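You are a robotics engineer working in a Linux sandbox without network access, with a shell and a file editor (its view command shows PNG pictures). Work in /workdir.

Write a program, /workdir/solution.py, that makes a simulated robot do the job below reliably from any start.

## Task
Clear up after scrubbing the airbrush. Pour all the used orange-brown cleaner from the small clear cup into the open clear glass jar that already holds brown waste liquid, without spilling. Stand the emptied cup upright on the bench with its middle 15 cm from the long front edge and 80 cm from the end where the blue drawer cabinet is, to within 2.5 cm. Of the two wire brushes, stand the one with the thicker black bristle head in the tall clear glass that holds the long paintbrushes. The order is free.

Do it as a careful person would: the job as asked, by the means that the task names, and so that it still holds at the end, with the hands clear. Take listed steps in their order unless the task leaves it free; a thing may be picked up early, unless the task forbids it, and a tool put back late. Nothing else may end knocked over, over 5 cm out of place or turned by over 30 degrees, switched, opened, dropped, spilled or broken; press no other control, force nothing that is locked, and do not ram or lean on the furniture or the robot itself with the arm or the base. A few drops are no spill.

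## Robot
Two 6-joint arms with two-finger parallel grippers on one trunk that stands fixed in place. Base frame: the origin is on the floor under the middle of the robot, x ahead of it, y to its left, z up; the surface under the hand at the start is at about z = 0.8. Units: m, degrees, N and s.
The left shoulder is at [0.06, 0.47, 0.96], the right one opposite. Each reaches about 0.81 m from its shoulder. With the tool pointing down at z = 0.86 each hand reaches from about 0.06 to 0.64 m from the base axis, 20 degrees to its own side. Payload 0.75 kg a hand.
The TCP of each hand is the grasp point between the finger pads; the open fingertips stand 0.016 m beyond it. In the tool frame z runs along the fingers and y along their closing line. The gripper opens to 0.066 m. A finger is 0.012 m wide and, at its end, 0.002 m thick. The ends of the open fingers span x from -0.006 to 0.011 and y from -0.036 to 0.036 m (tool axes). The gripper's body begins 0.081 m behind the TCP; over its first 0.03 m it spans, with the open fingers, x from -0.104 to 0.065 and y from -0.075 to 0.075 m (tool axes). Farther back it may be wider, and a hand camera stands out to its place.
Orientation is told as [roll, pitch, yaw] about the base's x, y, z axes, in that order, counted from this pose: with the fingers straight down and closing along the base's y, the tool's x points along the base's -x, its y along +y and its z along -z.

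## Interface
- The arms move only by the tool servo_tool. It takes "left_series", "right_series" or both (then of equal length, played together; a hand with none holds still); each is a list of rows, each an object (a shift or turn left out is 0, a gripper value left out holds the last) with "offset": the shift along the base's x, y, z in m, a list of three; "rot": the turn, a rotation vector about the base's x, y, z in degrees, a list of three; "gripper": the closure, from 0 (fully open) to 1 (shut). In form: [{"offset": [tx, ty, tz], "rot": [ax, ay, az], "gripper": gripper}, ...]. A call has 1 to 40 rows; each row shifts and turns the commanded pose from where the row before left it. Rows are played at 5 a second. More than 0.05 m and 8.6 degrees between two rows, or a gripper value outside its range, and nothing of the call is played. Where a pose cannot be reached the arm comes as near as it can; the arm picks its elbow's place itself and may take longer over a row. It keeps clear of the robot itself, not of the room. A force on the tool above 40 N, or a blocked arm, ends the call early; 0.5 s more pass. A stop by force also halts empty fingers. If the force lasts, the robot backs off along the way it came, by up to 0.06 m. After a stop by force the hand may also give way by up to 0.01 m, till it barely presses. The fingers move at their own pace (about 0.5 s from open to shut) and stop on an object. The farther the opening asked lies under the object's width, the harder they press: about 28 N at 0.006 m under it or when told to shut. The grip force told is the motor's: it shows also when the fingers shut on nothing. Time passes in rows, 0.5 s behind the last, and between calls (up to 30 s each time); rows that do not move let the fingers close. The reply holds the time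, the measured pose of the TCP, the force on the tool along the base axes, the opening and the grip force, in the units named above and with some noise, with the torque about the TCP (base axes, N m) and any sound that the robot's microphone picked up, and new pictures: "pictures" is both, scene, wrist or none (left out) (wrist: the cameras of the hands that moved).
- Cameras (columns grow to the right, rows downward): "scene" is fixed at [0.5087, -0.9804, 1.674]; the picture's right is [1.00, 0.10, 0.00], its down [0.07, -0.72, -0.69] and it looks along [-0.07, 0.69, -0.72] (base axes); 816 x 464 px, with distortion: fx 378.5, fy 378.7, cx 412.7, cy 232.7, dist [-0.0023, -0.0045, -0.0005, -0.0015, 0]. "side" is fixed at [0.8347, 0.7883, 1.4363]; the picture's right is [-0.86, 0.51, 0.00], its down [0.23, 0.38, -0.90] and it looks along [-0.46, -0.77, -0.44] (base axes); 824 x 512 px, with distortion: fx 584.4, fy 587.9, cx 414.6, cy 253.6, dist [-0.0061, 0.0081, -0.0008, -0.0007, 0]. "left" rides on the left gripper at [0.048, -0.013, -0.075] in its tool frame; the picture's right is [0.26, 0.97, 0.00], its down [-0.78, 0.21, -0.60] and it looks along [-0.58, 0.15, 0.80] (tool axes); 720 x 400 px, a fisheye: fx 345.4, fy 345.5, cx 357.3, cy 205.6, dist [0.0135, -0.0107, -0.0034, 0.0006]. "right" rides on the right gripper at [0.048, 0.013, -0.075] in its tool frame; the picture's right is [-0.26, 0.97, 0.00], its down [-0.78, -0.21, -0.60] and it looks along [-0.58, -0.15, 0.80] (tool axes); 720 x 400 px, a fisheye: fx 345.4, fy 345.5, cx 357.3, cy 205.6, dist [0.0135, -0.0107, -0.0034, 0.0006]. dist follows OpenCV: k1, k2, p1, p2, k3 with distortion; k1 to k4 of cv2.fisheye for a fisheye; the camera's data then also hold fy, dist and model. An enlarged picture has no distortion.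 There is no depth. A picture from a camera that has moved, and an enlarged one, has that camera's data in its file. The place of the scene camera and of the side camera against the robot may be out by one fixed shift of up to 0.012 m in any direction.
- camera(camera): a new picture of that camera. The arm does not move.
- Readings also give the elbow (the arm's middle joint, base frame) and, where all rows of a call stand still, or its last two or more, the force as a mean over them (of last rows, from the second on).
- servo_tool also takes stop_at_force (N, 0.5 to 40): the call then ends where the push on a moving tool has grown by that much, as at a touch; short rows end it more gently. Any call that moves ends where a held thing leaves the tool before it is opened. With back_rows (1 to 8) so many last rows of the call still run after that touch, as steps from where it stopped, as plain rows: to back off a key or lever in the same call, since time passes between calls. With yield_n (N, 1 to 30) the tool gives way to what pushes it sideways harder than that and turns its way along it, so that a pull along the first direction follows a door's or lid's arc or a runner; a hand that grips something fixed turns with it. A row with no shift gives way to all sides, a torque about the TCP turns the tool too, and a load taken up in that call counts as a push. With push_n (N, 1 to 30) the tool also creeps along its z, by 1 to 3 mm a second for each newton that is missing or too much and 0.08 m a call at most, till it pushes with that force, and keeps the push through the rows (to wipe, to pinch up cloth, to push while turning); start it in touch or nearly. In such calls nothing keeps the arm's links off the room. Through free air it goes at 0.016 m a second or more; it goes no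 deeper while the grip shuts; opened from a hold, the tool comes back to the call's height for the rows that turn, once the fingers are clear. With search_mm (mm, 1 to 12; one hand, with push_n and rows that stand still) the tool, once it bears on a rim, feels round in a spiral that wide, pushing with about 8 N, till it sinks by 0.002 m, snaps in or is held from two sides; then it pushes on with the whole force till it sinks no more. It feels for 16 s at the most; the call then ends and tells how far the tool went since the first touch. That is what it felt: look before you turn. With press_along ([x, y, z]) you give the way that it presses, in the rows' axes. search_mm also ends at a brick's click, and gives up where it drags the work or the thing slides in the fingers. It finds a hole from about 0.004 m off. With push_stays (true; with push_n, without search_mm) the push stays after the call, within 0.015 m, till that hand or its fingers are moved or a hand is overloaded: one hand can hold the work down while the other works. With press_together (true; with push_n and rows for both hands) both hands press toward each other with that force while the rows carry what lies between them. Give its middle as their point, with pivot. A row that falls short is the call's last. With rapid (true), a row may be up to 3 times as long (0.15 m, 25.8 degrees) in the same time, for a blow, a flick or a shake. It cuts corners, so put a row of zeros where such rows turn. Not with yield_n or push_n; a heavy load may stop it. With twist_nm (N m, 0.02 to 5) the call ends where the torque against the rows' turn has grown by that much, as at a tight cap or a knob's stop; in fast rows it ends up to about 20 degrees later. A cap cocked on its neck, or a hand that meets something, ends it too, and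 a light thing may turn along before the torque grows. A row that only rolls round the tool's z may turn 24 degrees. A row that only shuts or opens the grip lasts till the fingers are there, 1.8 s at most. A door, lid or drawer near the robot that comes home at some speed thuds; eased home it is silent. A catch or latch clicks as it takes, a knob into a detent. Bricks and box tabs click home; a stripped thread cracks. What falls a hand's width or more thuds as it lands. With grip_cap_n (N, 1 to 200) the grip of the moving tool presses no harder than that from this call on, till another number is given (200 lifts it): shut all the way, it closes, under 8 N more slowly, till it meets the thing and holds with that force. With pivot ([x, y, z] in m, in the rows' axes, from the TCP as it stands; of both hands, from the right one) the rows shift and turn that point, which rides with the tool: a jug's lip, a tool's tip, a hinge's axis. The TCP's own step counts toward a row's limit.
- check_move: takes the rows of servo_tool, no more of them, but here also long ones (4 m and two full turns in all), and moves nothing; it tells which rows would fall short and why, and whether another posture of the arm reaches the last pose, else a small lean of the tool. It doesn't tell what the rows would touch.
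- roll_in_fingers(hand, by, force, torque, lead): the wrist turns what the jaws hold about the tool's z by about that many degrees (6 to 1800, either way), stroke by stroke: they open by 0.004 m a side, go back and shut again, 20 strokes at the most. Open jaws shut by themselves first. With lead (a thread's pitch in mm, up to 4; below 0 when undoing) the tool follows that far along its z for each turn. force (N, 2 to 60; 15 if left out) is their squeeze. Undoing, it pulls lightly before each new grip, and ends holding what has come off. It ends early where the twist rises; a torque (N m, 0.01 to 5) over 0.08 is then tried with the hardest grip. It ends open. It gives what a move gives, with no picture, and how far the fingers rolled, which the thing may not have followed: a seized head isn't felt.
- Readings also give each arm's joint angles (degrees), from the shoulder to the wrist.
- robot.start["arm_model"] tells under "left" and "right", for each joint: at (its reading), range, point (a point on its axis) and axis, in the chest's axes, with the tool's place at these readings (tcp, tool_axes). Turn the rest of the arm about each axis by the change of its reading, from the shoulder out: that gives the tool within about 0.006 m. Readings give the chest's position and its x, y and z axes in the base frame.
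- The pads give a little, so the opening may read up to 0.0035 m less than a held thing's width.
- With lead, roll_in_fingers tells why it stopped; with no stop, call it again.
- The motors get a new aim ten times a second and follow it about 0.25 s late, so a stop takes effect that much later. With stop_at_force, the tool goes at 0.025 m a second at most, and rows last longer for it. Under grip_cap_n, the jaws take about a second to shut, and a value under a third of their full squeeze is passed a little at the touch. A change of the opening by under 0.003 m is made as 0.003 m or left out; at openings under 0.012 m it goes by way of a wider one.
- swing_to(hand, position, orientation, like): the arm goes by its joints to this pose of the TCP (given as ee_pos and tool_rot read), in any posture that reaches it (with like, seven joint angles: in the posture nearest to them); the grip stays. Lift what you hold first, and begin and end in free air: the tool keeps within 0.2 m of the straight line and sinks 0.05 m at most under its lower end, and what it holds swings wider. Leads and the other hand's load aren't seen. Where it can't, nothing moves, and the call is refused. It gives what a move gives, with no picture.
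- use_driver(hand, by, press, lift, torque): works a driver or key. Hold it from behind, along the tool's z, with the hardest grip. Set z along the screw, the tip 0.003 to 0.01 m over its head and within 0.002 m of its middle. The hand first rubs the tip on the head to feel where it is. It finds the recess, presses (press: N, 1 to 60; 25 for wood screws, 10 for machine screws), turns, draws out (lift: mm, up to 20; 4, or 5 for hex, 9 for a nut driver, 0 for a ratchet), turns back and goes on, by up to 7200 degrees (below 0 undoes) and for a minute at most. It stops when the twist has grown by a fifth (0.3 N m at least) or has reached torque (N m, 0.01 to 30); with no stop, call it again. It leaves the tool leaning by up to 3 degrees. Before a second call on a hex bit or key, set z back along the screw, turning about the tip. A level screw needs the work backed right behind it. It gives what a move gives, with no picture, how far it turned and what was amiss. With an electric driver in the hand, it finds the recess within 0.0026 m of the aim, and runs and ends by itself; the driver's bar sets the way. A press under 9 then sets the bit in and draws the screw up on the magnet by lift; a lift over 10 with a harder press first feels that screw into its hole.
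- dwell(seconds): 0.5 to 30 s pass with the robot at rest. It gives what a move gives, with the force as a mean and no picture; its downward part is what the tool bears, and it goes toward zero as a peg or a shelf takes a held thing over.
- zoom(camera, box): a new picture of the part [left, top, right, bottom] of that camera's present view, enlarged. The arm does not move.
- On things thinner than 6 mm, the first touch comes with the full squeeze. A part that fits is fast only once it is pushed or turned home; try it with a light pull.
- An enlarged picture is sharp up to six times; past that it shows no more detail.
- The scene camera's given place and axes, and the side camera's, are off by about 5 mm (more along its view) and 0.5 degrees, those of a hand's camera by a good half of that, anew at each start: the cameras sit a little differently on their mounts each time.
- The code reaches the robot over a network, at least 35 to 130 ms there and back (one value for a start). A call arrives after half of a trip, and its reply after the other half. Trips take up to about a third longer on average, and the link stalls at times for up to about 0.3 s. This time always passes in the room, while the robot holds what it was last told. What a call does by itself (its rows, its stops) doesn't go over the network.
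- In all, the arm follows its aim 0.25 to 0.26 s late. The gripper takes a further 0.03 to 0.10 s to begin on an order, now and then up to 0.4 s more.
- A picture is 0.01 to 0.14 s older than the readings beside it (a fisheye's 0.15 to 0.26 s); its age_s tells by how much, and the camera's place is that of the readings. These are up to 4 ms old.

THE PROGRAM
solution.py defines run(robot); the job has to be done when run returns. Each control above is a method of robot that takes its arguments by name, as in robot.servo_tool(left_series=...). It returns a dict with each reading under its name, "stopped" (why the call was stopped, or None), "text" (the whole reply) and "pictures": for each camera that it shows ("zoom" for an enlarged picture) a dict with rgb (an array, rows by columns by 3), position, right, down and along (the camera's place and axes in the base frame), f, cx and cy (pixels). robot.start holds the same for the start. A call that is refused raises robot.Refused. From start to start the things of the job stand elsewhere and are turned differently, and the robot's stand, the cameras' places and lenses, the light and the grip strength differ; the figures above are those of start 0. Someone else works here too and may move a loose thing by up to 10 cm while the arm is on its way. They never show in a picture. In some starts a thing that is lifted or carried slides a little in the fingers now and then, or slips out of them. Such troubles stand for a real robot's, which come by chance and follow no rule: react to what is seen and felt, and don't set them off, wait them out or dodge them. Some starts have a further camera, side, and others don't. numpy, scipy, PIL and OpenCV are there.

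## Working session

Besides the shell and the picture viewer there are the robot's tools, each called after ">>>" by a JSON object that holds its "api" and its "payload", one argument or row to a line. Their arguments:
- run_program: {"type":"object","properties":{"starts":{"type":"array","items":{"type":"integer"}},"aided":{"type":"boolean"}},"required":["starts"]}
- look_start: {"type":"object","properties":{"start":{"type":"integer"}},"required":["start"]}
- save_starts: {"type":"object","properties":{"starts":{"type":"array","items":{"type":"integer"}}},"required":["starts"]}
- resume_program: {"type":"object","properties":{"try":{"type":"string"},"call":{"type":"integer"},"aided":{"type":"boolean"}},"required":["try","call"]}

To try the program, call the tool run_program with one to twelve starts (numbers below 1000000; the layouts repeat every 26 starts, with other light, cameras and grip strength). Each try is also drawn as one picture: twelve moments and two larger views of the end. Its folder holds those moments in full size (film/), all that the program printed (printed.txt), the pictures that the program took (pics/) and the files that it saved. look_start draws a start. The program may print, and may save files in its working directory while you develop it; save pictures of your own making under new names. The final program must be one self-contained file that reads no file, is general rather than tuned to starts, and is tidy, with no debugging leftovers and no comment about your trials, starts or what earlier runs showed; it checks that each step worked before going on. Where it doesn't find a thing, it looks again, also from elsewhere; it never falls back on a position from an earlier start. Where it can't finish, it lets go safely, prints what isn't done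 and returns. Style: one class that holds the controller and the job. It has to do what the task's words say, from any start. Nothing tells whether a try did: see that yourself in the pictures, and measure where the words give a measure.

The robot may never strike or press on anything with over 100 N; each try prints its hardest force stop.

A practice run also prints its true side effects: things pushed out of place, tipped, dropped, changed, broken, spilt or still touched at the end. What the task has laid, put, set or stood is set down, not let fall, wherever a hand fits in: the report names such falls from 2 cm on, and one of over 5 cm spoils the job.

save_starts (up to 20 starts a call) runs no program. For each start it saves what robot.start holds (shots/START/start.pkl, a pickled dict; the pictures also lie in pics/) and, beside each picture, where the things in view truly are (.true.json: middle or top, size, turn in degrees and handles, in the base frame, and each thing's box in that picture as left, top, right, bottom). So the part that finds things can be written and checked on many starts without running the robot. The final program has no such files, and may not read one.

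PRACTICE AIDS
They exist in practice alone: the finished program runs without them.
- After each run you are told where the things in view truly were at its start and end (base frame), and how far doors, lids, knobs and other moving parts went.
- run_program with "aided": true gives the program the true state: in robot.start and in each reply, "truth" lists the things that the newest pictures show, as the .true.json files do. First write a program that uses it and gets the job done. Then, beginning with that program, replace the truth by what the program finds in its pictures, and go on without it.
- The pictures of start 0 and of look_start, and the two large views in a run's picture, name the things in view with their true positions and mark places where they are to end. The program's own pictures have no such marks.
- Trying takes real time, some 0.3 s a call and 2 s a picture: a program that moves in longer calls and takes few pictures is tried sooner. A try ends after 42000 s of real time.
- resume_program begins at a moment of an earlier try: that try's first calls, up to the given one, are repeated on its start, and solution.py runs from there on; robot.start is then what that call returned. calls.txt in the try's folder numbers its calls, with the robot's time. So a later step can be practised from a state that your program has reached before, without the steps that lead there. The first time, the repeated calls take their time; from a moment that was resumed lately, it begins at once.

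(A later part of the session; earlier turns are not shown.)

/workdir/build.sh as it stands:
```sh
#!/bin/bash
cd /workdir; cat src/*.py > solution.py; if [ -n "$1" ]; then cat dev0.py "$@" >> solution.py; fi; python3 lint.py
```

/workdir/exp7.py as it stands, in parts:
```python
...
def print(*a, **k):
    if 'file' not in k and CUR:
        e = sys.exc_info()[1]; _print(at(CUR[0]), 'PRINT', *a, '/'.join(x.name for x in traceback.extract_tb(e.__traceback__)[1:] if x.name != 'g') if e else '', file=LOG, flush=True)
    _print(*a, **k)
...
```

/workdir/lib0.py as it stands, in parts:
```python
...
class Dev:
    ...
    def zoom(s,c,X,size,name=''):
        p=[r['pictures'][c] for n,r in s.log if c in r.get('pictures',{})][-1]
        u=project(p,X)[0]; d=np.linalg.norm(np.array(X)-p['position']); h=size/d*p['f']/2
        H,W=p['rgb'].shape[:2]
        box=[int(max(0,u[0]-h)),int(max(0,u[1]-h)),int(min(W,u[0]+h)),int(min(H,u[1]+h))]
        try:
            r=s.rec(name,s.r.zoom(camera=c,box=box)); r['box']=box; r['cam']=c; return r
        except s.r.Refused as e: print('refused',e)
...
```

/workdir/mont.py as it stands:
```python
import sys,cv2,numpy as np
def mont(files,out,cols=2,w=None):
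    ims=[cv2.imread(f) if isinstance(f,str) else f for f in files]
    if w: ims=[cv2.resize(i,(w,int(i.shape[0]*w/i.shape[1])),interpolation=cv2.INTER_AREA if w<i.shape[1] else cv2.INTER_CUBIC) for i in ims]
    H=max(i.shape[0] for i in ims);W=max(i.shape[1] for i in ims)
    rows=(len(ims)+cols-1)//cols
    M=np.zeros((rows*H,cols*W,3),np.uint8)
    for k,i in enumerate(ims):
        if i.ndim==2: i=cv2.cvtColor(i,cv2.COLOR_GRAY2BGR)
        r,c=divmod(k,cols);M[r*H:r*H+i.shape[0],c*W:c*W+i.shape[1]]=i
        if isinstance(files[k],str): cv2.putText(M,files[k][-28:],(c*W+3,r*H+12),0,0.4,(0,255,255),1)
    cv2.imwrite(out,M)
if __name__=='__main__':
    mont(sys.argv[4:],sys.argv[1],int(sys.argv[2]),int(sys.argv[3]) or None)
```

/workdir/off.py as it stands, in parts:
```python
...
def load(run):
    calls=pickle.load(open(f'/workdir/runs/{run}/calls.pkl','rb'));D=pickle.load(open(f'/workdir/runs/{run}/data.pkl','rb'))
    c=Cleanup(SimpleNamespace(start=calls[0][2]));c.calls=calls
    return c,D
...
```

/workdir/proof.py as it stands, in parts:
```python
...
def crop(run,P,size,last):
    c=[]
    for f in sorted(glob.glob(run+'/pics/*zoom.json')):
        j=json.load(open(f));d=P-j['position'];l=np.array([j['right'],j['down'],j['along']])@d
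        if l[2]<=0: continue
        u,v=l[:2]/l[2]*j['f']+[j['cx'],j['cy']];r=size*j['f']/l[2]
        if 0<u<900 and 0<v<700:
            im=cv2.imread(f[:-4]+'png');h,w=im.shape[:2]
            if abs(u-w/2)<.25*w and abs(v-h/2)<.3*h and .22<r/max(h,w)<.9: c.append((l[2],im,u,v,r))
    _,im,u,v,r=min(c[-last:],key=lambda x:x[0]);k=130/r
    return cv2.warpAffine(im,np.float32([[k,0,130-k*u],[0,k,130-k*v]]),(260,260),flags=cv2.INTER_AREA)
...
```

View /workdir/v/a.png

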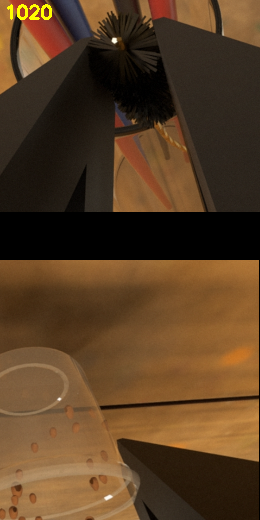

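>>> {"api": "run_program", "payload": {
  "starts": [26004,52018,78019,104020,130024,260008]
}}

```text
start 26004: the program ran to its end; ended at 429 s after 280 calls; force stops 0; side effects: none; picture: runs/023_start26004/film.png
truly, at the start (base frame, m): small plastic cup middle [0.617, -0.102, 0.816], turned -90.0 degrees; waste jar middle [0.436, -0.242, 0.847], turned -148.0 degrees; front bench strip top [0.33, -0.1, 0.8], turned -90.0 degrees; big cleaning brush middle [0.362, 0.0, 0.804], turned -90.0 degrees; tall glass middle [0.433, 0.252, 0.875], turned 72.0 degrees; art brush middle [0.415, 0.244, 0.924], turned 166.0 degrees; art brush middle [0.411, 0.256, 0.926], turned 169.0 degrees; art brush middle [0.422, 0.27, 0.926], turned 121.0 degrees; art brush middle [0.433, 0.273, 0.926], turned 90.0 degrees; airbrush handle middle [0.557, -0.026, 0.806], turned -6.0 degrees; small cleaning brush middle [0.574, -0.167, 0.803], turned -51.0 degrees
truly, at the end (base frame, m): small plastic cup middle [0.341, -0.097, 0.816], turned -104.0 degrees; waste jar middle [0.436, -0.242, 0.847], turned -148.0 degrees; front bench strip top [0.33, -0.1, 0.8], turned -90.0 degrees; big cleaning brush middle [0.439, 0.25, 0.856], turned 123.0 degrees; tall glass middle [0.433, 0.252, 0.875], turned 72.0 degrees; art brush middle [0.422, 0.27, 0.926], turned 121.0 degrees; art brush middle [0.433, 0.273, 0.926], turned 90.0 degrees; art brush middle [0.411, 0.256, 0.926], turned 169.0 degrees; art brush middle [0.415, 0.244, 0.924], turned 164.0 degrees; spray trigger middle [0.625, 0.5, 0.897], slid to -0.0 (shut 0.0, open 0.003); waste jar cap middle [0.53, -0.44, 0.806], turned -90.0 degrees; whole airbrush middle [0.614, 0.5, 0.877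], turned -90.0 degrees; air hose middle [0.595, 0.498, 0.813]; airbrush stand middle [0.625, 0.51, 0.846], turned -90.0 degrees
truly, parts that move: pliers handle turns from 0 (shut) to 28 (open) degrees: -0 at the start, -0 to -0 on the way, -0 at the end; soft side of the wash bottle slides from 0 (shut) to 5 (open) mm: -0 at the start, -0 to -0 on the way, -0 at the end; turntable plate turns from 0 (shut) to 360 (open) degrees: 0 at the start, 0 to 0 on the way, 0 at the end; regulator knob turns from 0 (shut) to 280 (open) degrees: 0 at the start, 0 to 0 on the way, 0 at the end; spray trigger slides from 0 (shut) to 3 (open) mm: -0 at the start, -0 to -0 on the way, -0 at the end; drain lever turns from 0 (shut) to 90 (open) degrees: -0 at the start, -0 to -0 on the way, -0 at the end; compressor power key slides from 0 (shut) to 2 (open) mm: -0 at the start, -0 to -0 on the way, -0 at the end
The job is done.

start 52018: the program ran to its end; ended at 462 s after 290 calls; force stops 0; side effects: none; picture: runs/023_start52018/film.png
truly, at the start (base frame, m): small plastic cup middle [0.667, -0.102, 0.816], turned -90.0 degrees; waste jar middle [0.513, -0.326, 0.847], turned -142.0 degrees; front bench strip top [0.38, -0.1, 0.8], turned -90.0 degrees; big cleaning brush middle [0.412, 0.0, 0.804], turned -90.0 degrees; tall glass middle [0.507, 0.148, 0.875], turned 133.0 degrees; art brush middle [0.485, 0.147, 0.926], turned -177.0 degrees; art brush middle [0.493, 0.131, 0.926], turned -129.0 degrees; art brush middle [0.489, 0.158, 0.926], turned 151.0 degrees; art brush middle [0.506, 0.128, 0.924], turned -132.0 degrees
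truly, at the end (base frame, m): small plastic cup middle [0.39, -0.101, 0.816], turned -89.0 degrees; waste jar middle [0.513, -0.326, 0.847], turned -143.0 degrees; front bench strip top [0.38, -0.1, 0.8], turned -90.0 degrees; big cleaning brush middle [0.502, 0.157, 0.859], turned -138.0 degrees; tall glass middle [0.507, 0.148, 0.875], turned 133.0 degrees; art brush middle [0.489, 0.158, 0.926], turned 151.0 degrees; art brush middle [0.485, 0.147, 0.926], turned -177.0 degrees; waste jar cap middle [0.58, -0.44, 0.806], turned -90.0 degrees; art brush middle [0.494, 0.13, 0.926], turned -125.0 degrees; spray trigger middle [0.675, 0.5, 0.897], slid to -0.0 (shut 0.0, open 0.003); art brush middle [0.506, 0.128, 0.924], turned -133.0 degrees; whole airbrush middle [0.664, 0.5, 0.877], turned -90.0 degrees
truly, parts that move: pliers handle turns from 0 (shut) to 28 (open) degrees: -0 at the start, -0 to -0 on the way, -0 at the end; turntable plate turns from 0 (shut) to 360 (open) degrees: 0 at the start, 0 to 0 on the way, 0 at the end; spray trigger slides from 0 (shut) to 3 (open) mm: -0 at the start, -0 to -0 on the way, -0 at the end; regulator knob turns from 0 (shut) to 280 (open) degrees: 0 at the start, 0 to 0 on the way, 0 at the end; compressor power key slides from 0 (shut) to 2 (open) mm: -0 at the start, -0 to -0 on the way, -0 at the end; soft side of the wash bottle slides from 0 (shut) to 5 (open) mm: -0 at the start, -0 to -0 on the way, -0 at the end
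The job is done.

start 78019: the program ran to its end; ended at 414 s after 275 calls; force stops 0; side effects: none; picture: runs/023_start78019/film.png
truly, at the start (base frame, m): small plastic cup middle [0.617, -0.152, 0.816], turned -90.0 degrees; waste jar middle [0.389, -0.233, 0.847], turned 179.0 degrees; front bench strip top [0.33, -0.15, 0.8], turned -90.0 degrees; big cleaning brush middle [0.362, -0.05, 0.804], turned -90.0 degrees; tall glass middle [0.404, 0.032, 0.875], turned -20.0 degrees; art brush middle [0.396, 0.05, 0.924], turned 74.0 degrees; art brush middle [0.409, 0.054, 0.926], turned 78.0 degrees; art brush middle [0.423, 0.043, 0.926], turned 30.0 degrees; art brush middle [0.425, 0.031, 0.926], turned -2.0 degrees; airbrush handle middle [0.557, -0.076, 0.806], turned -6.0 degrees
truly, at the end (base frame, m): small plastic cup middle [0.34, -0.148, 0.816], turned -141.0 degrees; waste jar middle [0.389, -0.233, 0.847], turned 179.0 degrees; front bench strip top [0.33, -0.15, 0.8], turned -90.0 degrees; big cleaning brush middle [0.402, 0.025, 0.859], turned -32.0 degrees; tall glass middle [0.404, 0.032, 0.875], turned -20.0 degrees; waste jar cap middle [0.53, -0.49, 0.806], turned -90.0 degrees; spray trigger middle [0.625, 0.45, 0.897], slid to -0.0 (shut 0.0, open 0.003); whole airbrush middle [0.614, 0.45, 0.877], turned -90.0 degrees; air hose middle [0.595, 0.448, 0.813]
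truly, parts that move: pliers handle turns from 0 (shut) to 28 (open) degrees: -0 at the start, -0 to -0 on the way, -0 at the end; turntable plate turns from 0 (shut) to 360 (open) degrees: 0 at the start, 0 to 0 on the way, 0 at the end; regulator knob turns from 0 (shut) to 280 (open) degrees: 0 at the start, 0 to 0 on the way, 0 at the end; spray trigger slides from 0 (shut) to 3 (open) mm: -0 at the start, -0 to -0 on the way, -0 at the end; compressor power key slides from 0 (shut) to 2 (open) mm: -0 at the start, -0 to -0 on the way, -0 at the end; drain lever turns from 0 (shut) to 90 (open) degrees: -0 at the start, -0 to -0 on the way, -0 at the end
The job is done.

start 104020: the program ran to its end; ended at 443 s after 293 calls; force stops 0; side effects: none; picture: runs/023_start104020/film.png
truly, at the start (base frame, m): small plastic cup middle [0.617, -0.152, 0.816], turned -90.0 degrees; waste jar middle [0.437, -0.155, 0.847], turned -57.0 degrees; front bench strip top [0.33, -0.15, 0.8], turned -90.0 degrees; big cleaning brush middle [0.362, -0.05, 0.804], turned -90.0 degrees; tall glass middle [0.386, 0.043, 0.875], turned 145.0 degrees; art brush middle [0.366, 0.049, 0.926], turned 163.0 degrees; art brush middle [0.365, 0.037, 0.926], turned -166.0 degrees; art brush middle [0.376, 0.023, 0.926], turned -118.0 degrees; art brush middle [0.389, 0.023, 0.924], turned -121.0 degrees; airbrush handle middle [0.557, -0.076, 0.806], turned -6.0 degrees
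truly, at the end (base frame, m): small plastic cup middle [0.341, -0.151, 0.816], turned -90.0 degrees; waste jar middle [0.437, -0.155, 0.847], turned -57.0 degrees; front bench strip top [0.33, -0.15, 0.8], turned -90.0 degrees; big cleaning brush middle [0.388, 0.045, 0.855], turned 48.0 degrees; tall glass middle [0.386, 0.043, 0.875], turned 145.0 degrees; waste jar cap middle [0.53, -0.49, 0.806], turned -90.0 degrees; spray trigger middle [0.625, 0.45, 0.897], slid to -0.0 (shut 0.0, open 0.003); whole airbrush middle [0.615, 0.45, 0.877], turned -90.0 degrees; air hose middle [0.595, 0.447, 0.813]
truly, parts that move: pliers handle turns from 0 (shut) to 28 (open) degrees: -0 at the start, -0 to -0 on the way, -0 at the end; turntable plate turns from 0 (shut) to 360 (open) degrees: 0 at the start, 0 to 0 on the way, 0 at the end; regulator knob turns from 0 (shut) to 280 (open) degrees: 0 at the start, 0 to 0 on the way, 0 at the end; spray trigger slides from 0 (shut) to 3 (open) mm: -0 at the start, -0 to -0 on the way, -0 at the end; drain lever turns from 0 (shut) to 90 (open) degrees: -0 at the start, -0 to -0 on the way, -0 at the end; soft side of the wash bottle slides from 0 (shut) to 5 (open) mm: -0 at the start, -0 to -0 on the way, -0 at the end
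The job is done.

start 130024: the program ran to its end; ended at 426 s after 296 calls; force stops 0; side effects: none; picture: runs/023_start130024/film.png
truly, at the start (base frame, m): small plastic cup middle [0.667, -0.102, 0.816], turned -90.0 degrees; waste jar middle [0.394, -0.239, 0.847], turned -20.0 degrees; front bench strip top [0.38, -0.1, 0.8], turned -90.0 degrees; big cleaning brush middle [0.412, 0.0, 0.804], turned -90.0 degrees; tall glass middle [0.428, 0.139, 0.875], turned 22.0 degrees; art brush middle [0.41, 0.147, 0.924], turned 116.0 degrees; art brush middle [0.417, 0.158, 0.926], turned 120.0 degrees; art brush middle [0.435, 0.159, 0.926], turned 72.0 degrees; art brush middle [0.444, 0.152, 0.926], turned 40.0 degrees
truly, at the end (base frame, m): small plastic cup middle [0.389, -0.095, 0.816], turned -110.0 degrees; waste jar middle [0.394, -0.239, 0.847], turned -20.0 degrees; front bench strip top [0.38, -0.1, 0.8], turned -90.0 degrees; big cleaning brush middle [0.429, 0.136, 0.855], turned -13.0 degrees; tall glass middle [0.428, 0.139, 0.875], turned 22.0 degrees; art brush middle [0.417, 0.158, 0.926], turned 120.0 degrees; art brush middle [0.435, 0.159, 0.926], turned 72.0 degrees; art brush middle [0.41, 0.147, 0.924], turned 116.0 degrees; art brush middle [0.444, 0.152, 0.926], turned 40.0 degrees; waste jar cap middle [0.58, -0.44, 0.806], turned -90.0 degrees; spray trigger middle [0.675, 0.5, 0.897], slid to -0.0 (shut 0.0, open 0.003)
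truly, parts that move: pliers handle turns from 0 (shut) to 28 (open) degrees: -0 at the start, -0 to -0 on the way, -0 at the end; turntable plate turns from 0 (shut) to 360 (open) degrees: 0 at the start, 0 to 0 on the way, 0 at the end; spray trigger slides from 0 (shut) to 3 (open) mm: -0 at the start, -0 to -0 on the way, -0 at the end; regulator knob turns from 0 (shut) to 280 (open) degrees: 0 at the start, 0 to 0 on the way, 0 at the end
The job is done.

start 260008: the program ran to its end; ended at 457 s after 286 calls; force stops 0; side effects: none; picture: runs/023_start260008/film.png
truly, at the start (base frame, m): small plastic cup middle [0.617, -0.152, 0.816], turned -90.0 degrees; waste jar middle [0.427, -0.275, 0.847], turned -162.0 degrees; front bench strip top [0.33, -0.15, 0.8], turned -90.0 degrees; big cleaning brush middle [0.362, -0.05, 0.804], turned -90.0 degrees; tall glass middle [0.307, 0.138, 0.875], turned 57.0 degrees; art brush middle [0.287, 0.135, 0.924], turned 151.0 degrees; art brush middle [0.287, 0.147, 0.926], turned 155.0 degrees; art brush middle [0.301, 0.159, 0.926], turned 107.0 degrees; art brush middle [0.312, 0.158, 0.926], turned 75.0 degrees
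truly, at the end (base frame, m): small plastic cup middle [0.34, -0.146, 0.816], turned -119.0 degrees; waste jar middle [0.427, -0.275, 0.847], turned -162.0 degrees; front bench strip top [0.33, -0.15, 0.8], turned -90.0 degrees; big cleaning brush middle [0.309, 0.137, 0.855], turned 0.0 degrees; tall glass middle [0.307, 0.138, 0.875], turned 57.0 degrees; art brush middle [0.301, 0.159, 0.926], turned 107.0 degrees; art brush middle [0.312, 0.158, 0.926], turned 75.0 degrees; art brush middle [0.287, 0.147, 0.926], turned 155.0 degrees; art brush middle [0.287, 0.135, 0.924], turned 151.0 degrees; spray trigger middle [0.625, 0.45, 0.897], slid to -0.0 (shut 0.0, open 0.003); waste jar cap middle [0.53, -0.49, 0.806], turned -90.0 degrees; whole airbrush middle [0.614, 0.45, 0.877], turned -90.0 degrees; air hose middle [0.595, 0.448, 0.813]
truly, parts that move: pliers handle turns from 0 (shut) to 28 (open) degrees: -0 at the start, -0 to -0 on the way, -0 at the end; turntable plate turns from 0 (shut) to 360 (open) degrees: 0 at the start, 0 to 0 on the way, 0 at the end; regulator knob turns from 0 (shut) to 280 (open) degrees: 0 at the start, 0 to 0 on the way, 0 at the end; spray trigger slides from 0 (shut) to 3 (open) mm: -0 at the start, -0 to -0 on the way, -0 at the end; drain lever turns from 0 (shut) to 90 (open) degrees: -0 at the start, -0 to -0 on the way, -0 at the end
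The job is done.
```

```bash
cd /workdir && sed -i 's/if abs(u-w\/2)<.25\*w and abs(v-h\/2)<.3\*h and .22<r\/max(h,w)<.9:/if abs(u-w\/2)<.5*w and abs(v-h\/2)<.5*h and .15<r\/max(h,w)<.9:/' proof.py && python3 proof.py 023 && cp v/a.png v/b.png && python3 - <<'E'
import glob,json,numpy as np
from mont import mont
P=np.array([.484,.092,.89]);o=[]
for f in sorted(glob.glob('runs/022_start1020/pics/*zoom.json')):
    j=json.load(open(f));l=np.array([j['right'],j['down'],j['along']])@(P-j['position']);u,v=l[:2]/l[2]*j['f']+[j['cx'],j['cy']]
    if l[2]>0 and 150<u<650 and 0<v<600:o.append(f[:-4]+'png')
print([x[-12:-9] for x in o]);mont(o[-5:],'v/a.png',5,340)
E
```

```text
['079', '082', '083', '092', '094', '096', '097', '104', '121', '126', '180', '182', '183', '192', '193', '194', '195', '198', '199', '200', '217', '218', '219', '220', '265', '280']
```

View /workdir/v/b.png

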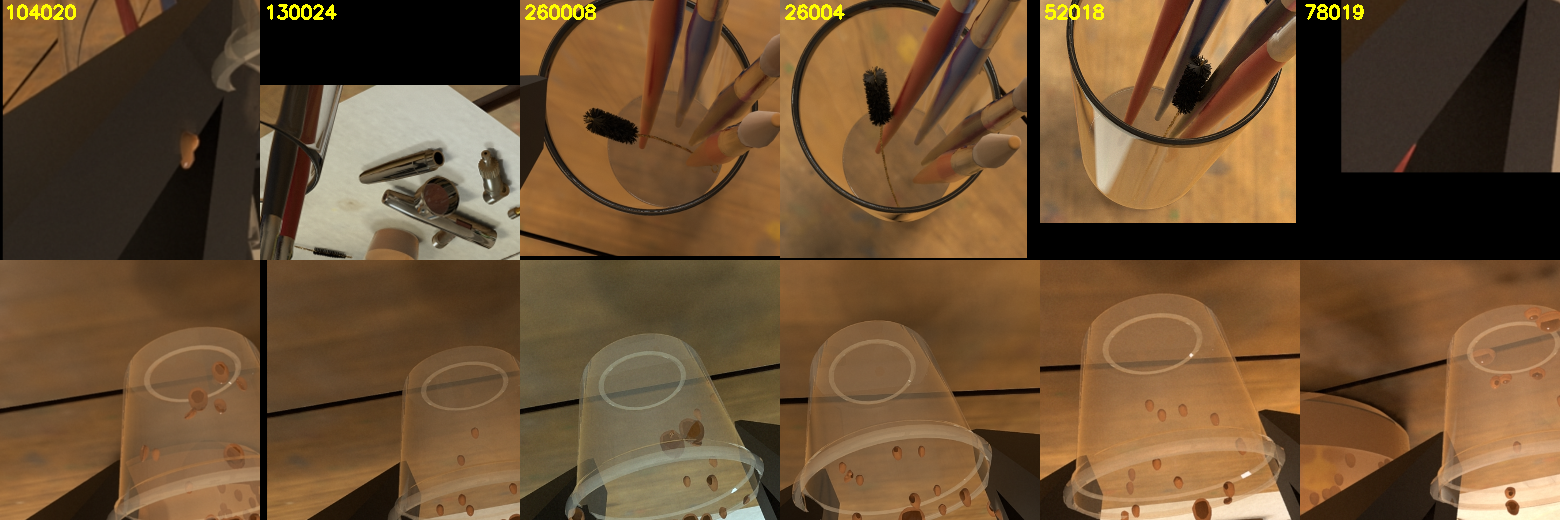

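View /workdir/v/a.png

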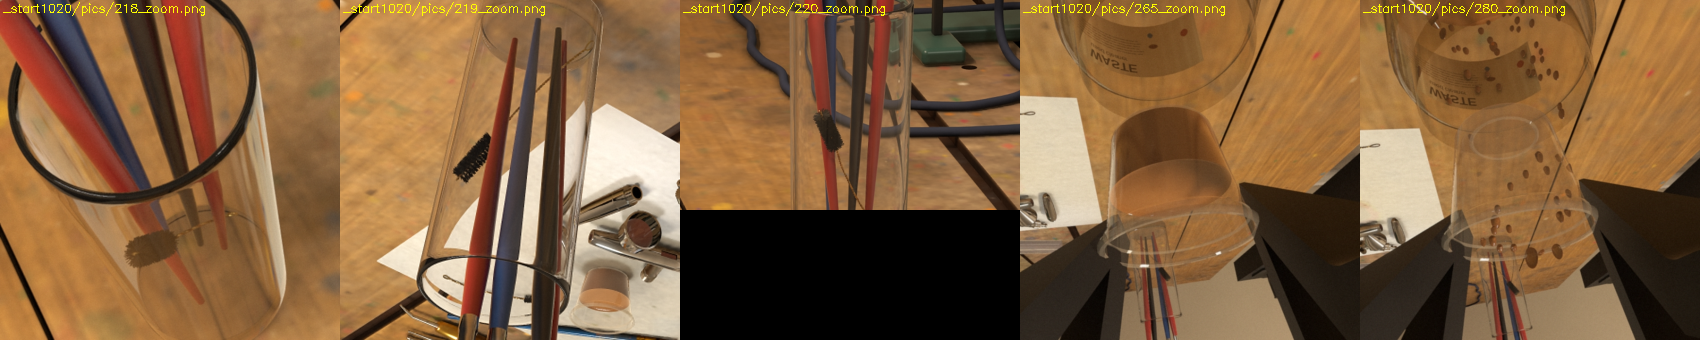

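```bash
cd /workdir && cat > proof2.py <<'E'
# proof2.py RUN... : the in-glass check's pictures, and the last whole hand picture -> v/a.png
import sys,glob,re
from mont import mont
F=[]
for run in sys.argv[1:]:
    run=glob.glob(f'runs/*start{run}')[-1]
    k=''.join(l.split()[3][0] for l in open(run+'/calls.txt') if len(l.split())>3 and l.split()[0].isdigit() and l.split()[0]!='0')
    m=list(re.finditer('z{7,}',k))[-1];n=len(re.findall('[zc]',k[:m.start()]))
    fs=[f for f in sorted(glob.glob(run+'/pics/*.png')) if '/000_' not in f]
    F+=fs[n:n+3]+[[f for f in fs if 'zoom' not in f][-1]]
mont(F,'v/a.png',4,400)
E
python3 proof2.py 104020 130024 78019
```

```text
(no output)
```

View /workdir/v/a.png

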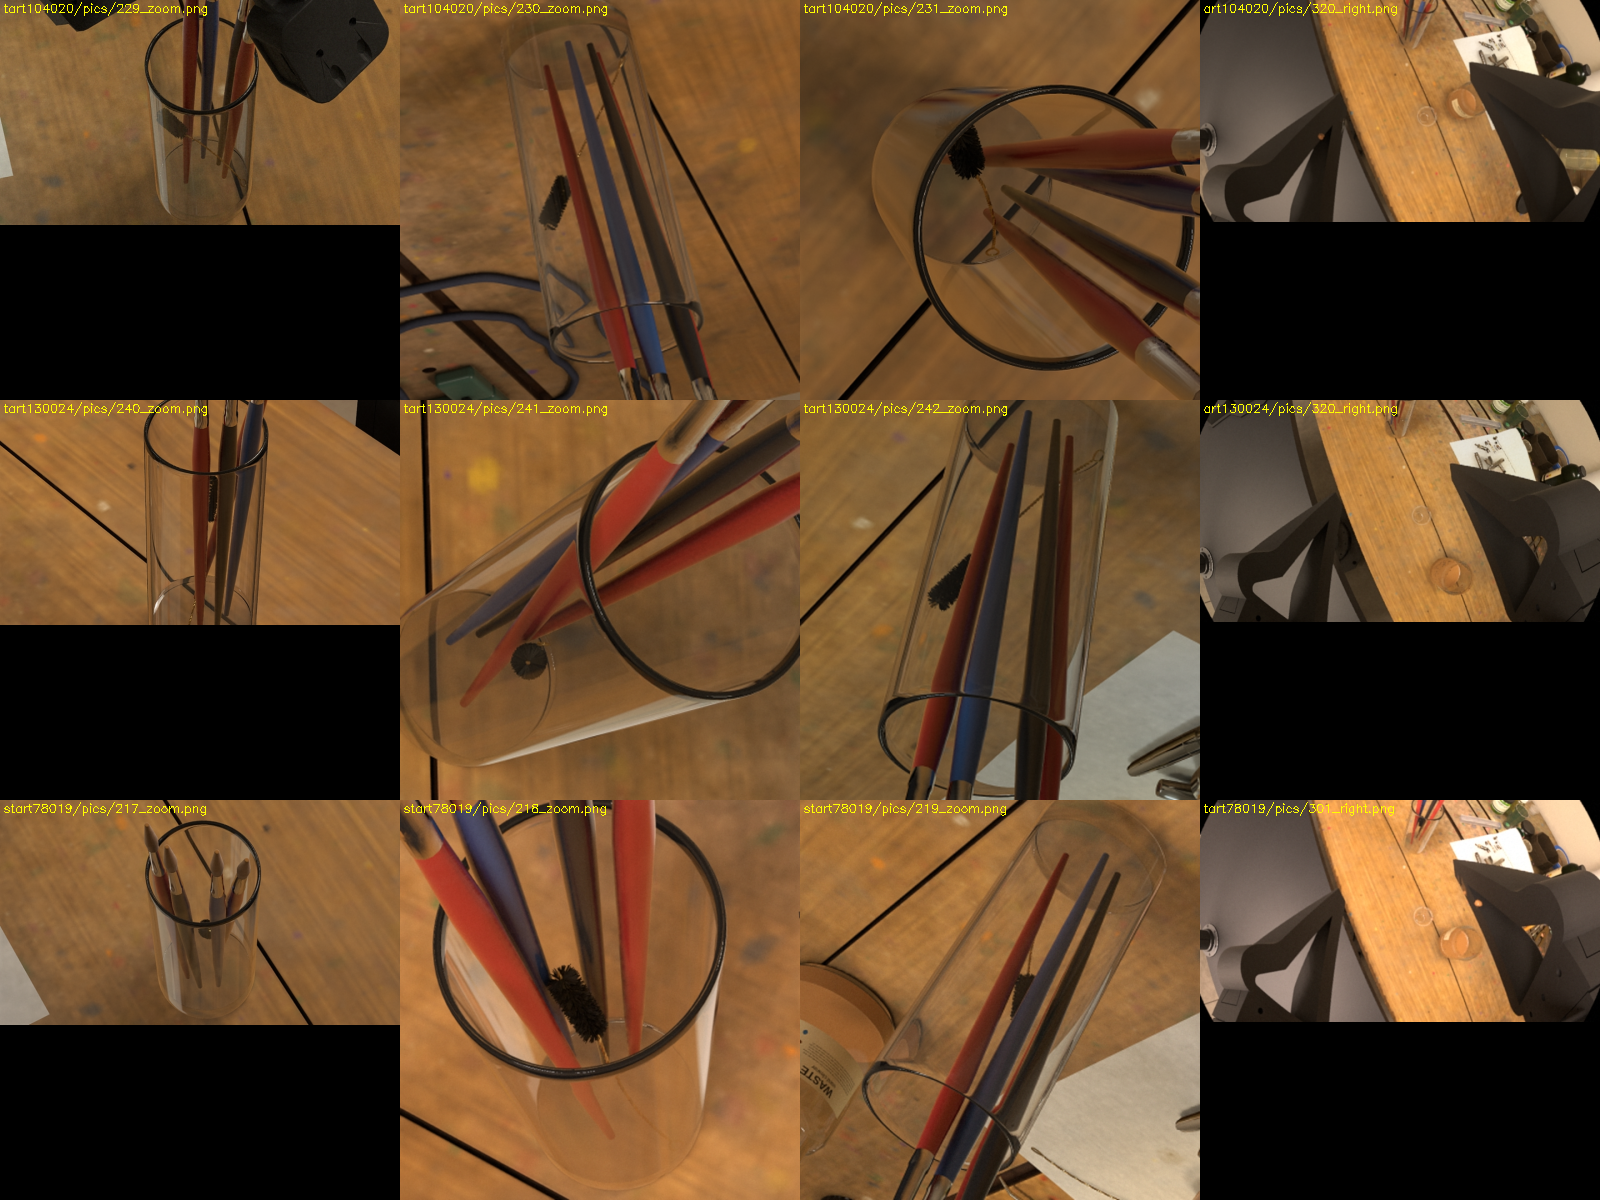

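>>> {"api": "run_program", "payload": {
  "starts": [520000,390001,650002,780003,910005,2607,5209]
}}

```text
start 520000: the program ran to its end; ended at 426 s after 280 calls; force stops 0; side effects: none; picture: runs/024_start520000/film.png
truly, at the start (base frame, m): small plastic cup middle [0.667, -0.152, 0.816], turned -90.0 degrees; waste jar middle [0.506, -0.338, 0.847], turned -18.0 degrees; front bench strip top [0.38, -0.15, 0.8], turned -90.0 degrees; big cleaning brush middle [0.412, -0.05, 0.804], turned -90.0 degrees; tall glass middle [0.408, 0.073, 0.875], turned -41.0 degrees; spray trigger middle [0.675, 0.45, 0.897], slid to -0.0 (shut 0.0, open 0.003); whole airbrush middle [0.665, 0.45, 0.877], turned -90.0 degrees; air hose middle [0.645, 0.447, 0.813]; art brush middle [0.407, 0.093, 0.924], turned 54.0 degrees; art brush middle [0.42, 0.091, 0.926], turned 57.0 degrees; airbrush stand middle [0.675, 0.46, 0.846], turned -90.0 degrees; art brush middle [0.429, 0.076, 0.926], turned 9.0 degrees; art brush middle [0.427, 0.065, 0.926], turned -23.0 degrees; waste jar cap middle [0.58, -0.49, 0.806], turned -90.0 degrees
truly, at the end (base frame, m): small plastic cup middle [0.39, -0.151, 0.816], turned -110.0 degrees; waste jar middle [0.506, -0.338, 0.847], turned -18.0 degrees; front bench strip top [0.38, -0.15, 0.8], turned -90.0 degrees; big cleaning brush middle [0.409, 0.074, 0.855], turned 111.0 degrees; tall glass middle [0.408, 0.073, 0.875], turned -41.0 degrees; waste jar cap middle [0.58, -0.49, 0.806], turned -90.0 degrees; art brush middle [0.407, 0.093, 0.924], turned 54.0 degrees; spray trigger middle [0.675, 0.45, 0.897], slid to -0.0 (shut 0.0, open 0.003); art brush middle [0.42, 0.092, 0.926], turned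 59.0 degrees
truly, parts that move: spray trigger slides from 0 (shut) to 3 (open) mm: -0 at the start, -0 to -0 on the way, -0 at the end; pliers handle turns from 0 (shut) to 28 (open) degrees: -0 at the start, -0 to -0 on the way, -0 at the end; turntable plate turns from 0 (shut) to 360 (open) degrees: 0 at the start, 0 to 0 on the way, 0 at the end; regulator knob turns from 0 (shut) to 280 (open) degrees: 0 at the start, 0 to 0 on the way, 0 at the end; compressor power key slides from 0 (shut) to 2 (open) mm: -0 at the start, -0 to -0 on the way, -0 at the end
The job is done.

start 390001: the program ran to its end; ended at 447 s after 291 calls; force stops 0; side effects: none; picture: runs/024_start390001/film.png
truly, at the start (base frame, m): small plastic cup middle [0.667, -0.102, 0.816], turned -90.0 degrees; waste jar middle [0.47, -0.263, 0.847], turned 89.0 degrees; front bench strip top [0.38, -0.1, 0.8], turned -90.0 degrees; big cleaning brush middle [0.412, 0.0, 0.804], turned -90.0 degrees; tall glass middle [0.373, 0.141, 0.875], turned -173.0 degrees; art brush middle [0.354, 0.132, 0.926], turned -155.0 degrees; art brush middle [0.361, 0.123, 0.926], turned -123.0 degrees; art brush middle [0.379, 0.12, 0.926], turned -75.0 degrees; art brush middle [0.388, 0.128, 0.924], turned -79.0 degrees
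truly, at the end (base frame, m): small plastic cup middle [0.389, -0.097, 0.816], turned -101.0 degrees; waste jar middle [0.47, -0.263, 0.847], turned 89.0 degrees; front bench strip top [0.38, -0.1, 0.8], turned -90.0 degrees; big cleaning brush middle [0.374, 0.143, 0.856], turned 179.0 degrees; tall glass middle [0.373, 0.141, 0.875], turned -173.0 degrees; art brush middle [0.354, 0.132, 0.926], turned -155.0 degrees; art brush middle [0.361, 0.123, 0.926], turned -123.0 degrees; art brush middle [0.388, 0.128, 0.924], turned -79.0 degrees; art brush middle [0.38, 0.12, 0.926], turned -70.0 degrees; waste jar cap middle [0.58, -0.44, 0.806], turned -90.0 degrees; spray trigger middle [0.675, 0.5, 0.897], slid to -0.0 (shut 0.0, open 0.003)
truly, parts that move: pliers handle turns from 0 (shut) to 28 (open) degrees: -0 at the start, -0 to -0 on the way, -0 at the end; turntable plate turns from 0 (shut) to 360 (open) degrees: 0 at the start, 0 to 0 on the way, 0 at the end; spray trigger slides from 0 (shut) to 3 (open) mm: -0 at the start, -0 to -0 on the way, -0 at the end; regulator knob turns from 0 (shut) to 280 (open) degrees: 0 at the start, 0 to 0 on the way, 0 at the end; compressor power key slides from 0 (shut) to 2 (open) mm: -0 at the start, -0 to -0 on the way, -0 at the end; soft side of the wash bottle slides from 0 (shut) to 5 (open) mm: -0 at the start, -0 to -0 on the way, -0 at the end
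The job is done.

start 650002: the program ran to its end; ended at 572 s after 400 calls; force stops 0; side effects: none; picture: runs/024_start650002/film.png
truly, at the start (base frame, m): small plastic cup middle [0.667, -0.102, 0.816], turned -90.0 degrees; waste jar middle [0.484, -0.194, 0.847], turned 26.0 degrees; front bench strip top [0.38, -0.1, 0.8], turned -90.0 degrees; big cleaning brush middle [0.412, 0.0, 0.804], turned -90.0 degrees; tall glass middle [0.369, 0.095, 0.875], turned -36.0 degrees; art brush middle [0.367, 0.115, 0.924], turned 58.0 degrees; art brush middle [0.389, 0.088, 0.926], turned -18.0 degrees; art brush middle [0.379, 0.114, 0.926], turned 62.0 degrees; art brush middle [0.39, 0.1, 0.926], turned 14.0 degrees
truly, at the end (base frame, m): small plastic cup middle [0.389, -0.098, 0.816], turned -112.0 degrees; waste jar middle [0.483, -0.195, 0.847], turned 25.0 degrees; front bench strip top [0.38, -0.1, 0.8], turned -90.0 degrees; tall glass middle [0.369, 0.095, 0.875], turned -36.0 degrees; art brush middle [0.367, 0.115, 0.924], turned 58.0 degrees; art brush middle [0.379, 0.115, 0.926], turned 63.0 degrees; art brush middle [0.39, 0.1, 0.926], turned 14.0 degrees; art brush middle [0.389, 0.088, 0.926], turned -18.0 degrees; waste jar cap middle [0.58, -0.44, 0.806], turned -90.0 degrees; spray trigger middle [0.675, 0.5, 0.897], slid to -0.0 (shut 0.0, open 0.003); whole airbrush middle [0.665, 0.5, 0.877], turned -90.0 degrees
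truly, parts that move: pliers handle turns from 0 (shut) to 28 (open) degrees: -0 at the start, -0 to -0 on the way, -0 at the end; turntable plate turns from 0 (shut) to 360 (open) degrees: 0 at the start, 0 to 0 on the way, 0 at the end; spray trigger slides from 0 (shut) to 3 (open) mm: -0 at the start, -0 to -0 on the way, -0 at the end; regulator knob turns from 0 (shut) to 280 (open) degrees: 0 at the start, 0 to 0 on the way, 0 at the end; compressor power key slides from 0 (shut) to 2 (open) mm: -0 at the start, -0 to -0 on the way, -0 at the end; soft side of the wash bottle slides from 0 (shut) to 5 (open) mm: -0 at the start, -0 to -0 on the way, -0 at the end
Trouble: the brush has slid in the fingers.
Trouble: the jar is no longer where it was.
The job is done.

start 780003: the program ran to its end; ended at 424 s after 292 calls; force stops 0; side effects: none; picture: runs/024_start780003/film.png
truly, at the start (base frame, m): small plastic cup middle [0.667, -0.102, 0.816], turned -90.0 degrees; waste jar middle [0.482, -0.337, 0.847], turned 19.0 degrees; front bench strip top [0.38, -0.1, 0.8], turned -90.0 degrees; big cleaning brush middle [0.412, 0.0, 0.804], turned -90.0 degrees; tall glass middle [0.489, 0.252, 0.875], turned 12.0 degrees; art brush middle [0.473, 0.263, 0.924], turned 106.0 degrees; art brush middle [0.481, 0.273, 0.926], turned 110.0 degrees; art brush middle [0.499, 0.271, 0.926], turned 62.0 degrees; art brush middle [0.507, 0.262, 0.926], turned 30.0 degrees
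truly, at the end (base frame, m): small plastic cup middle [0.389, -0.101, 0.816], turned -79.0 degrees; waste jar middle [0.482, -0.337, 0.847], turned 19.0 degrees; front bench strip top [0.38, -0.1, 0.8], turned -90.0 degrees; big cleaning brush middle [0.492, 0.251, 0.856], turned -6.0 degrees; tall glass middle [0.489, 0.252, 0.875], turned 12.0 degrees; art brush middle [0.481, 0.273, 0.926], turned 112.0 degrees; art brush middle [0.473, 0.263, 0.924], turned 106.0 degrees; art brush middle [0.499, 0.271, 0.926], turned 62.0 degrees; art brush middle [0.507, 0.262, 0.926], turned 30.0 degrees; waste jar cap middle [0.58, -0.44, 0.806], turned -90.0 degrees; spray trigger middle [0.675, 0.5, 0.897], slid to -0.0 (shut 0.0, open 0.003)
truly, parts that move: pliers handle turns from 0 (shut) to 28 (open) degrees: -0 at the start, -0 to -0 on the way, -0 at the end; turntable plate turns from 0 (shut) to 360 (open) degrees: 0 at the start, 0 to 0 on the way, 0 at the end; regulator knob turns from 0 (shut) to 280 (open) degrees: 0 at the start, 0 to 0 on the way, 0 at the end; spray trigger slides from 0 (shut) to 3 (open) mm: -0 at the start, -0 to -0 on the way, -0 at the end; soft side of the wash bottle slides from 0 (shut) to 5 (open) mm: -0 at the start, -0 to -0 on the way, -0 at the end
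The job is done.

start 910005: the program ran to its end; ended at 470 s after 301 calls; force stops 0; side effects: none; picture: runs/024_start910005/film.png
truly, at the start (base frame, m): small plastic cup middle [0.667, -0.102, 0.816], turned -90.0 degrees; waste jar middle [0.431, -0.213, 0.847], turned 114.0 degrees; front bench strip top [0.38, -0.1, 0.8], turned -90.0 degrees; big cleaning brush middle [0.412, 0.0, 0.804], turned -90.0 degrees; tall glass middle [0.472, 0.221, 0.875], turned -140.0 degrees; art brush middle [0.461, 0.203, 0.926], turned -121.0 degrees; art brush middle [0.472, 0.199, 0.926], turned -90.0 degrees; art brush middle [0.489, 0.206, 0.926], turned -42.0 degrees; art brush middle [0.492, 0.219, 0.924], turned -45.0 degrees
truly, at the end (base frame, m): small plastic cup middle [0.39, -0.097, 0.816], turned -149.0 degrees; waste jar middle [0.431, -0.213, 0.847], turned 114.0 degrees; front bench strip top [0.38, -0.1, 0.8], turned -90.0 degrees; big cleaning brush middle [0.473, 0.22, 0.855], turned 78.0 degrees; tall glass middle [0.472, 0.221, 0.875], turned -140.0 degrees; art brush middle [0.461, 0.203, 0.926], turned -121.0 degrees; art brush middle [0.492, 0.219, 0.924], turned -45.0 degrees; art brush middle [0.472, 0.199, 0.926], turned -90.0 degrees; art brush middle [0.489, 0.206, 0.926], turned -40.0 degrees; waste jar cap middle [0.58, -0.44, 0.806], turned -90.0 degrees; spray trigger middle [0.675, 0.5, 0.897], slid to -0.0 (shut 0.0, open 0.003)
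truly, parts that move: pliers handle turns from 0 (shut) to 28 (open) degrees: -0 at the start, -0 to -0 on the way, -0 at the end; turntable plate turns from 0 (shut) to 360 (open) degrees: 0 at the start, 0 to 0 on the way, 0 at the end; regulator knob turns from 0 (shut) to 280 (open) degrees: 0 at the start, 0 to 0 on the way, 0 at the end; spray trigger slides from 0 (shut) to 3 (open) mm: -0 at the start, -0 to -0 on the way, -0 at the end
The job is done.

start 2607: the program ran to its end; ended at 436 s after 290 calls; force stops 0; side effects: none; picture: runs/024_start2607/film.png
truly, at the start (base frame, m): small plastic cup middle [0.667, -0.102, 0.816], turned -90.0 degrees; waste jar middle [0.447, -0.288, 0.847], turned 156.0 degrees; front bench strip top [0.38, -0.1, 0.8], turned -90.0 degrees; big cleaning brush middle [0.412, 0.0, 0.804], turned -90.0 degrees; tall glass middle [0.498, 0.24, 0.875], turned -55.0 degrees; art brush middle [0.515, 0.227, 0.926], turned -37.0 degrees; art brush middle [0.52, 0.238, 0.926], turned -6.0 degrees; art brush middle [0.502, 0.259, 0.924], turned 39.0 degrees; art brush middle [0.514, 0.255, 0.926], turned 42.0 degrees
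truly, at the end (base frame, m): small plastic cup middle [0.391, -0.093, 0.816], turned -40.0 degrees; waste jar middle [0.447, -0.288, 0.847], turned 156.0 degrees; front bench strip top [0.38, -0.1, 0.8], turned -90.0 degrees; big cleaning brush middle [0.5, 0.239, 0.855], turned 144.0 degrees; tall glass middle [0.498, 0.24, 0.875], turned -55.0 degrees; art brush middle [0.502, 0.259, 0.924], turned 39.0 degrees; art brush middle [0.514, 0.255, 0.926], turned 46.0 degrees; art brush middle [0.52, 0.238, 0.926], turned -6.0 degrees; art brush middle [0.515, 0.227, 0.926], turned -37.0 degrees; waste jar cap middle [0.58, -0.44, 0.806], turned -90.0 degrees; spray trigger middle [0.675, 0.5, 0.897], slid to -0.0 (shut 0.0, open 0.003)
truly, parts that move: pliers handle turns from 0 (shut) to 28 (open) degrees: -0 at the start, -0 to -0 on the way, -0 at the end; turntable plate turns from 0 (shut) to 360 (open) degrees: 0 at the start, 0 to 0 on the way, 0 at the end; spray trigger slides from 0 (shut) to 3 (open) mm: -0 at the start, -0 to -0 on the way, -0 at the end; regulator knob turns from 0 (shut) to 280 (open) degrees: 0 at the start, 0 to 0 on the way, 0 at the end; compressor power key slides from 0 (shut) to 2 (open) mm: -0 at the start, -0 to -0 on the way, -0 at the end; soft side of the wash bottle slides from 0 (shut) to 5 (open) mm: -0 at the start, -0 to -0 on the way, -0 at the end
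The job is done.

start 5209: the program ran to its end; ended at 430 s after 276 calls; force stops 0; side effects: none; picture: runs/024_start5209/film.png
truly, at the start (base frame, m): small plastic cup middle [0.667, -0.102, 0.816], turned -90.0 degrees; waste jar middle [0.388, -0.234, 0.847], turned -41.0 degrees; front bench strip top [0.38, -0.1, 0.8], turned -90.0 degrees; big cleaning brush middle [0.412, 0.0, 0.804], turned -90.0 degrees; tall glass middle [0.459, 0.151, 0.875], turned -61.0 degrees; art brush middle [0.465, 0.17, 0.924], turned 33.0 degrees; spray trigger middle [0.675, 0.5, 0.897], slid to -0.0 (shut 0.0, open 0.003); art brush middle [0.477, 0.164, 0.926], turned 37.0 degrees; whole airbrush middle [0.665, 0.5, 0.877], turned -90.0 degrees; art brush middle [0.48, 0.147, 0.926], turned -11.0 degrees; art brush middle [0.474, 0.137, 0.926], turned -43.0 degrees; air hose middle [0.645, 0.497, 0.813]; airbrush stand middle [0.675, 0.51, 0.846], turned -90.0 degrees
truly, at the end (base frame, m): small plastic cup middle [0.389, -0.1, 0.816], turned -131.0 degrees; waste jar middle [0.388, -0.234, 0.847], turned -41.0 degrees; front bench strip top [0.38, -0.1, 0.8], turned -90.0 degrees; big cleaning brush middle [0.462, 0.16, 0.856], turned 124.0 degrees; tall glass middle [0.459, 0.151, 0.875], turned -61.0 degrees; art brush middle [0.465, 0.17, 0.924], turned 33.0 degrees; art brush middle [0.476, 0.166, 0.926], turned 47.0 degrees; art brush middle [0.479, 0.143, 0.926], turned -33.0 degrees; art brush middle [0.474, 0.136, 0.926], turned -47.0 degrees; waste jar cap middle [0.58, -0.44, 0.806], turned -90.0 degrees; spray trigger middle [0.675, 0.5, 0.897], slid to -0.0 (shut 0.0, open 0.003)
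truly, parts that move: spray trigger slides from 0 (shut) to 3 (open) mm: -0 at the start, -0 to -0 on the way, -0 at the end; turntable plate turns from 0 (shut) to 360 (open) degrees: 0 at the start, 0 to 0 on the way, 0 at the end; regulator knob turns from 0 (shut) to 280 (open) degrees: 0 at the start, 0 to 0 on the way, 0 at the end; compressor power key slides from 0 (shut) to 2 (open) mm: -0 at the start, -0 to -0 on the way, -0 at the end; pliers handle turns from 0 (shut) to 28 (open) degrees: -0 at the start, -0 to -0 on the way, -0 at the end; soft side of the wash bottle slides from 0 (shut) to 5 (open) mm: -0 at the start, -0 to -0 on the way, -0 at the end
The job is done.
```

```bash
cd /workdir && python3 proof2.py 650002 5209 1036 && cp v/a.png v/b.png; ./build.sh exp7.py
```

```text
(no output)
```

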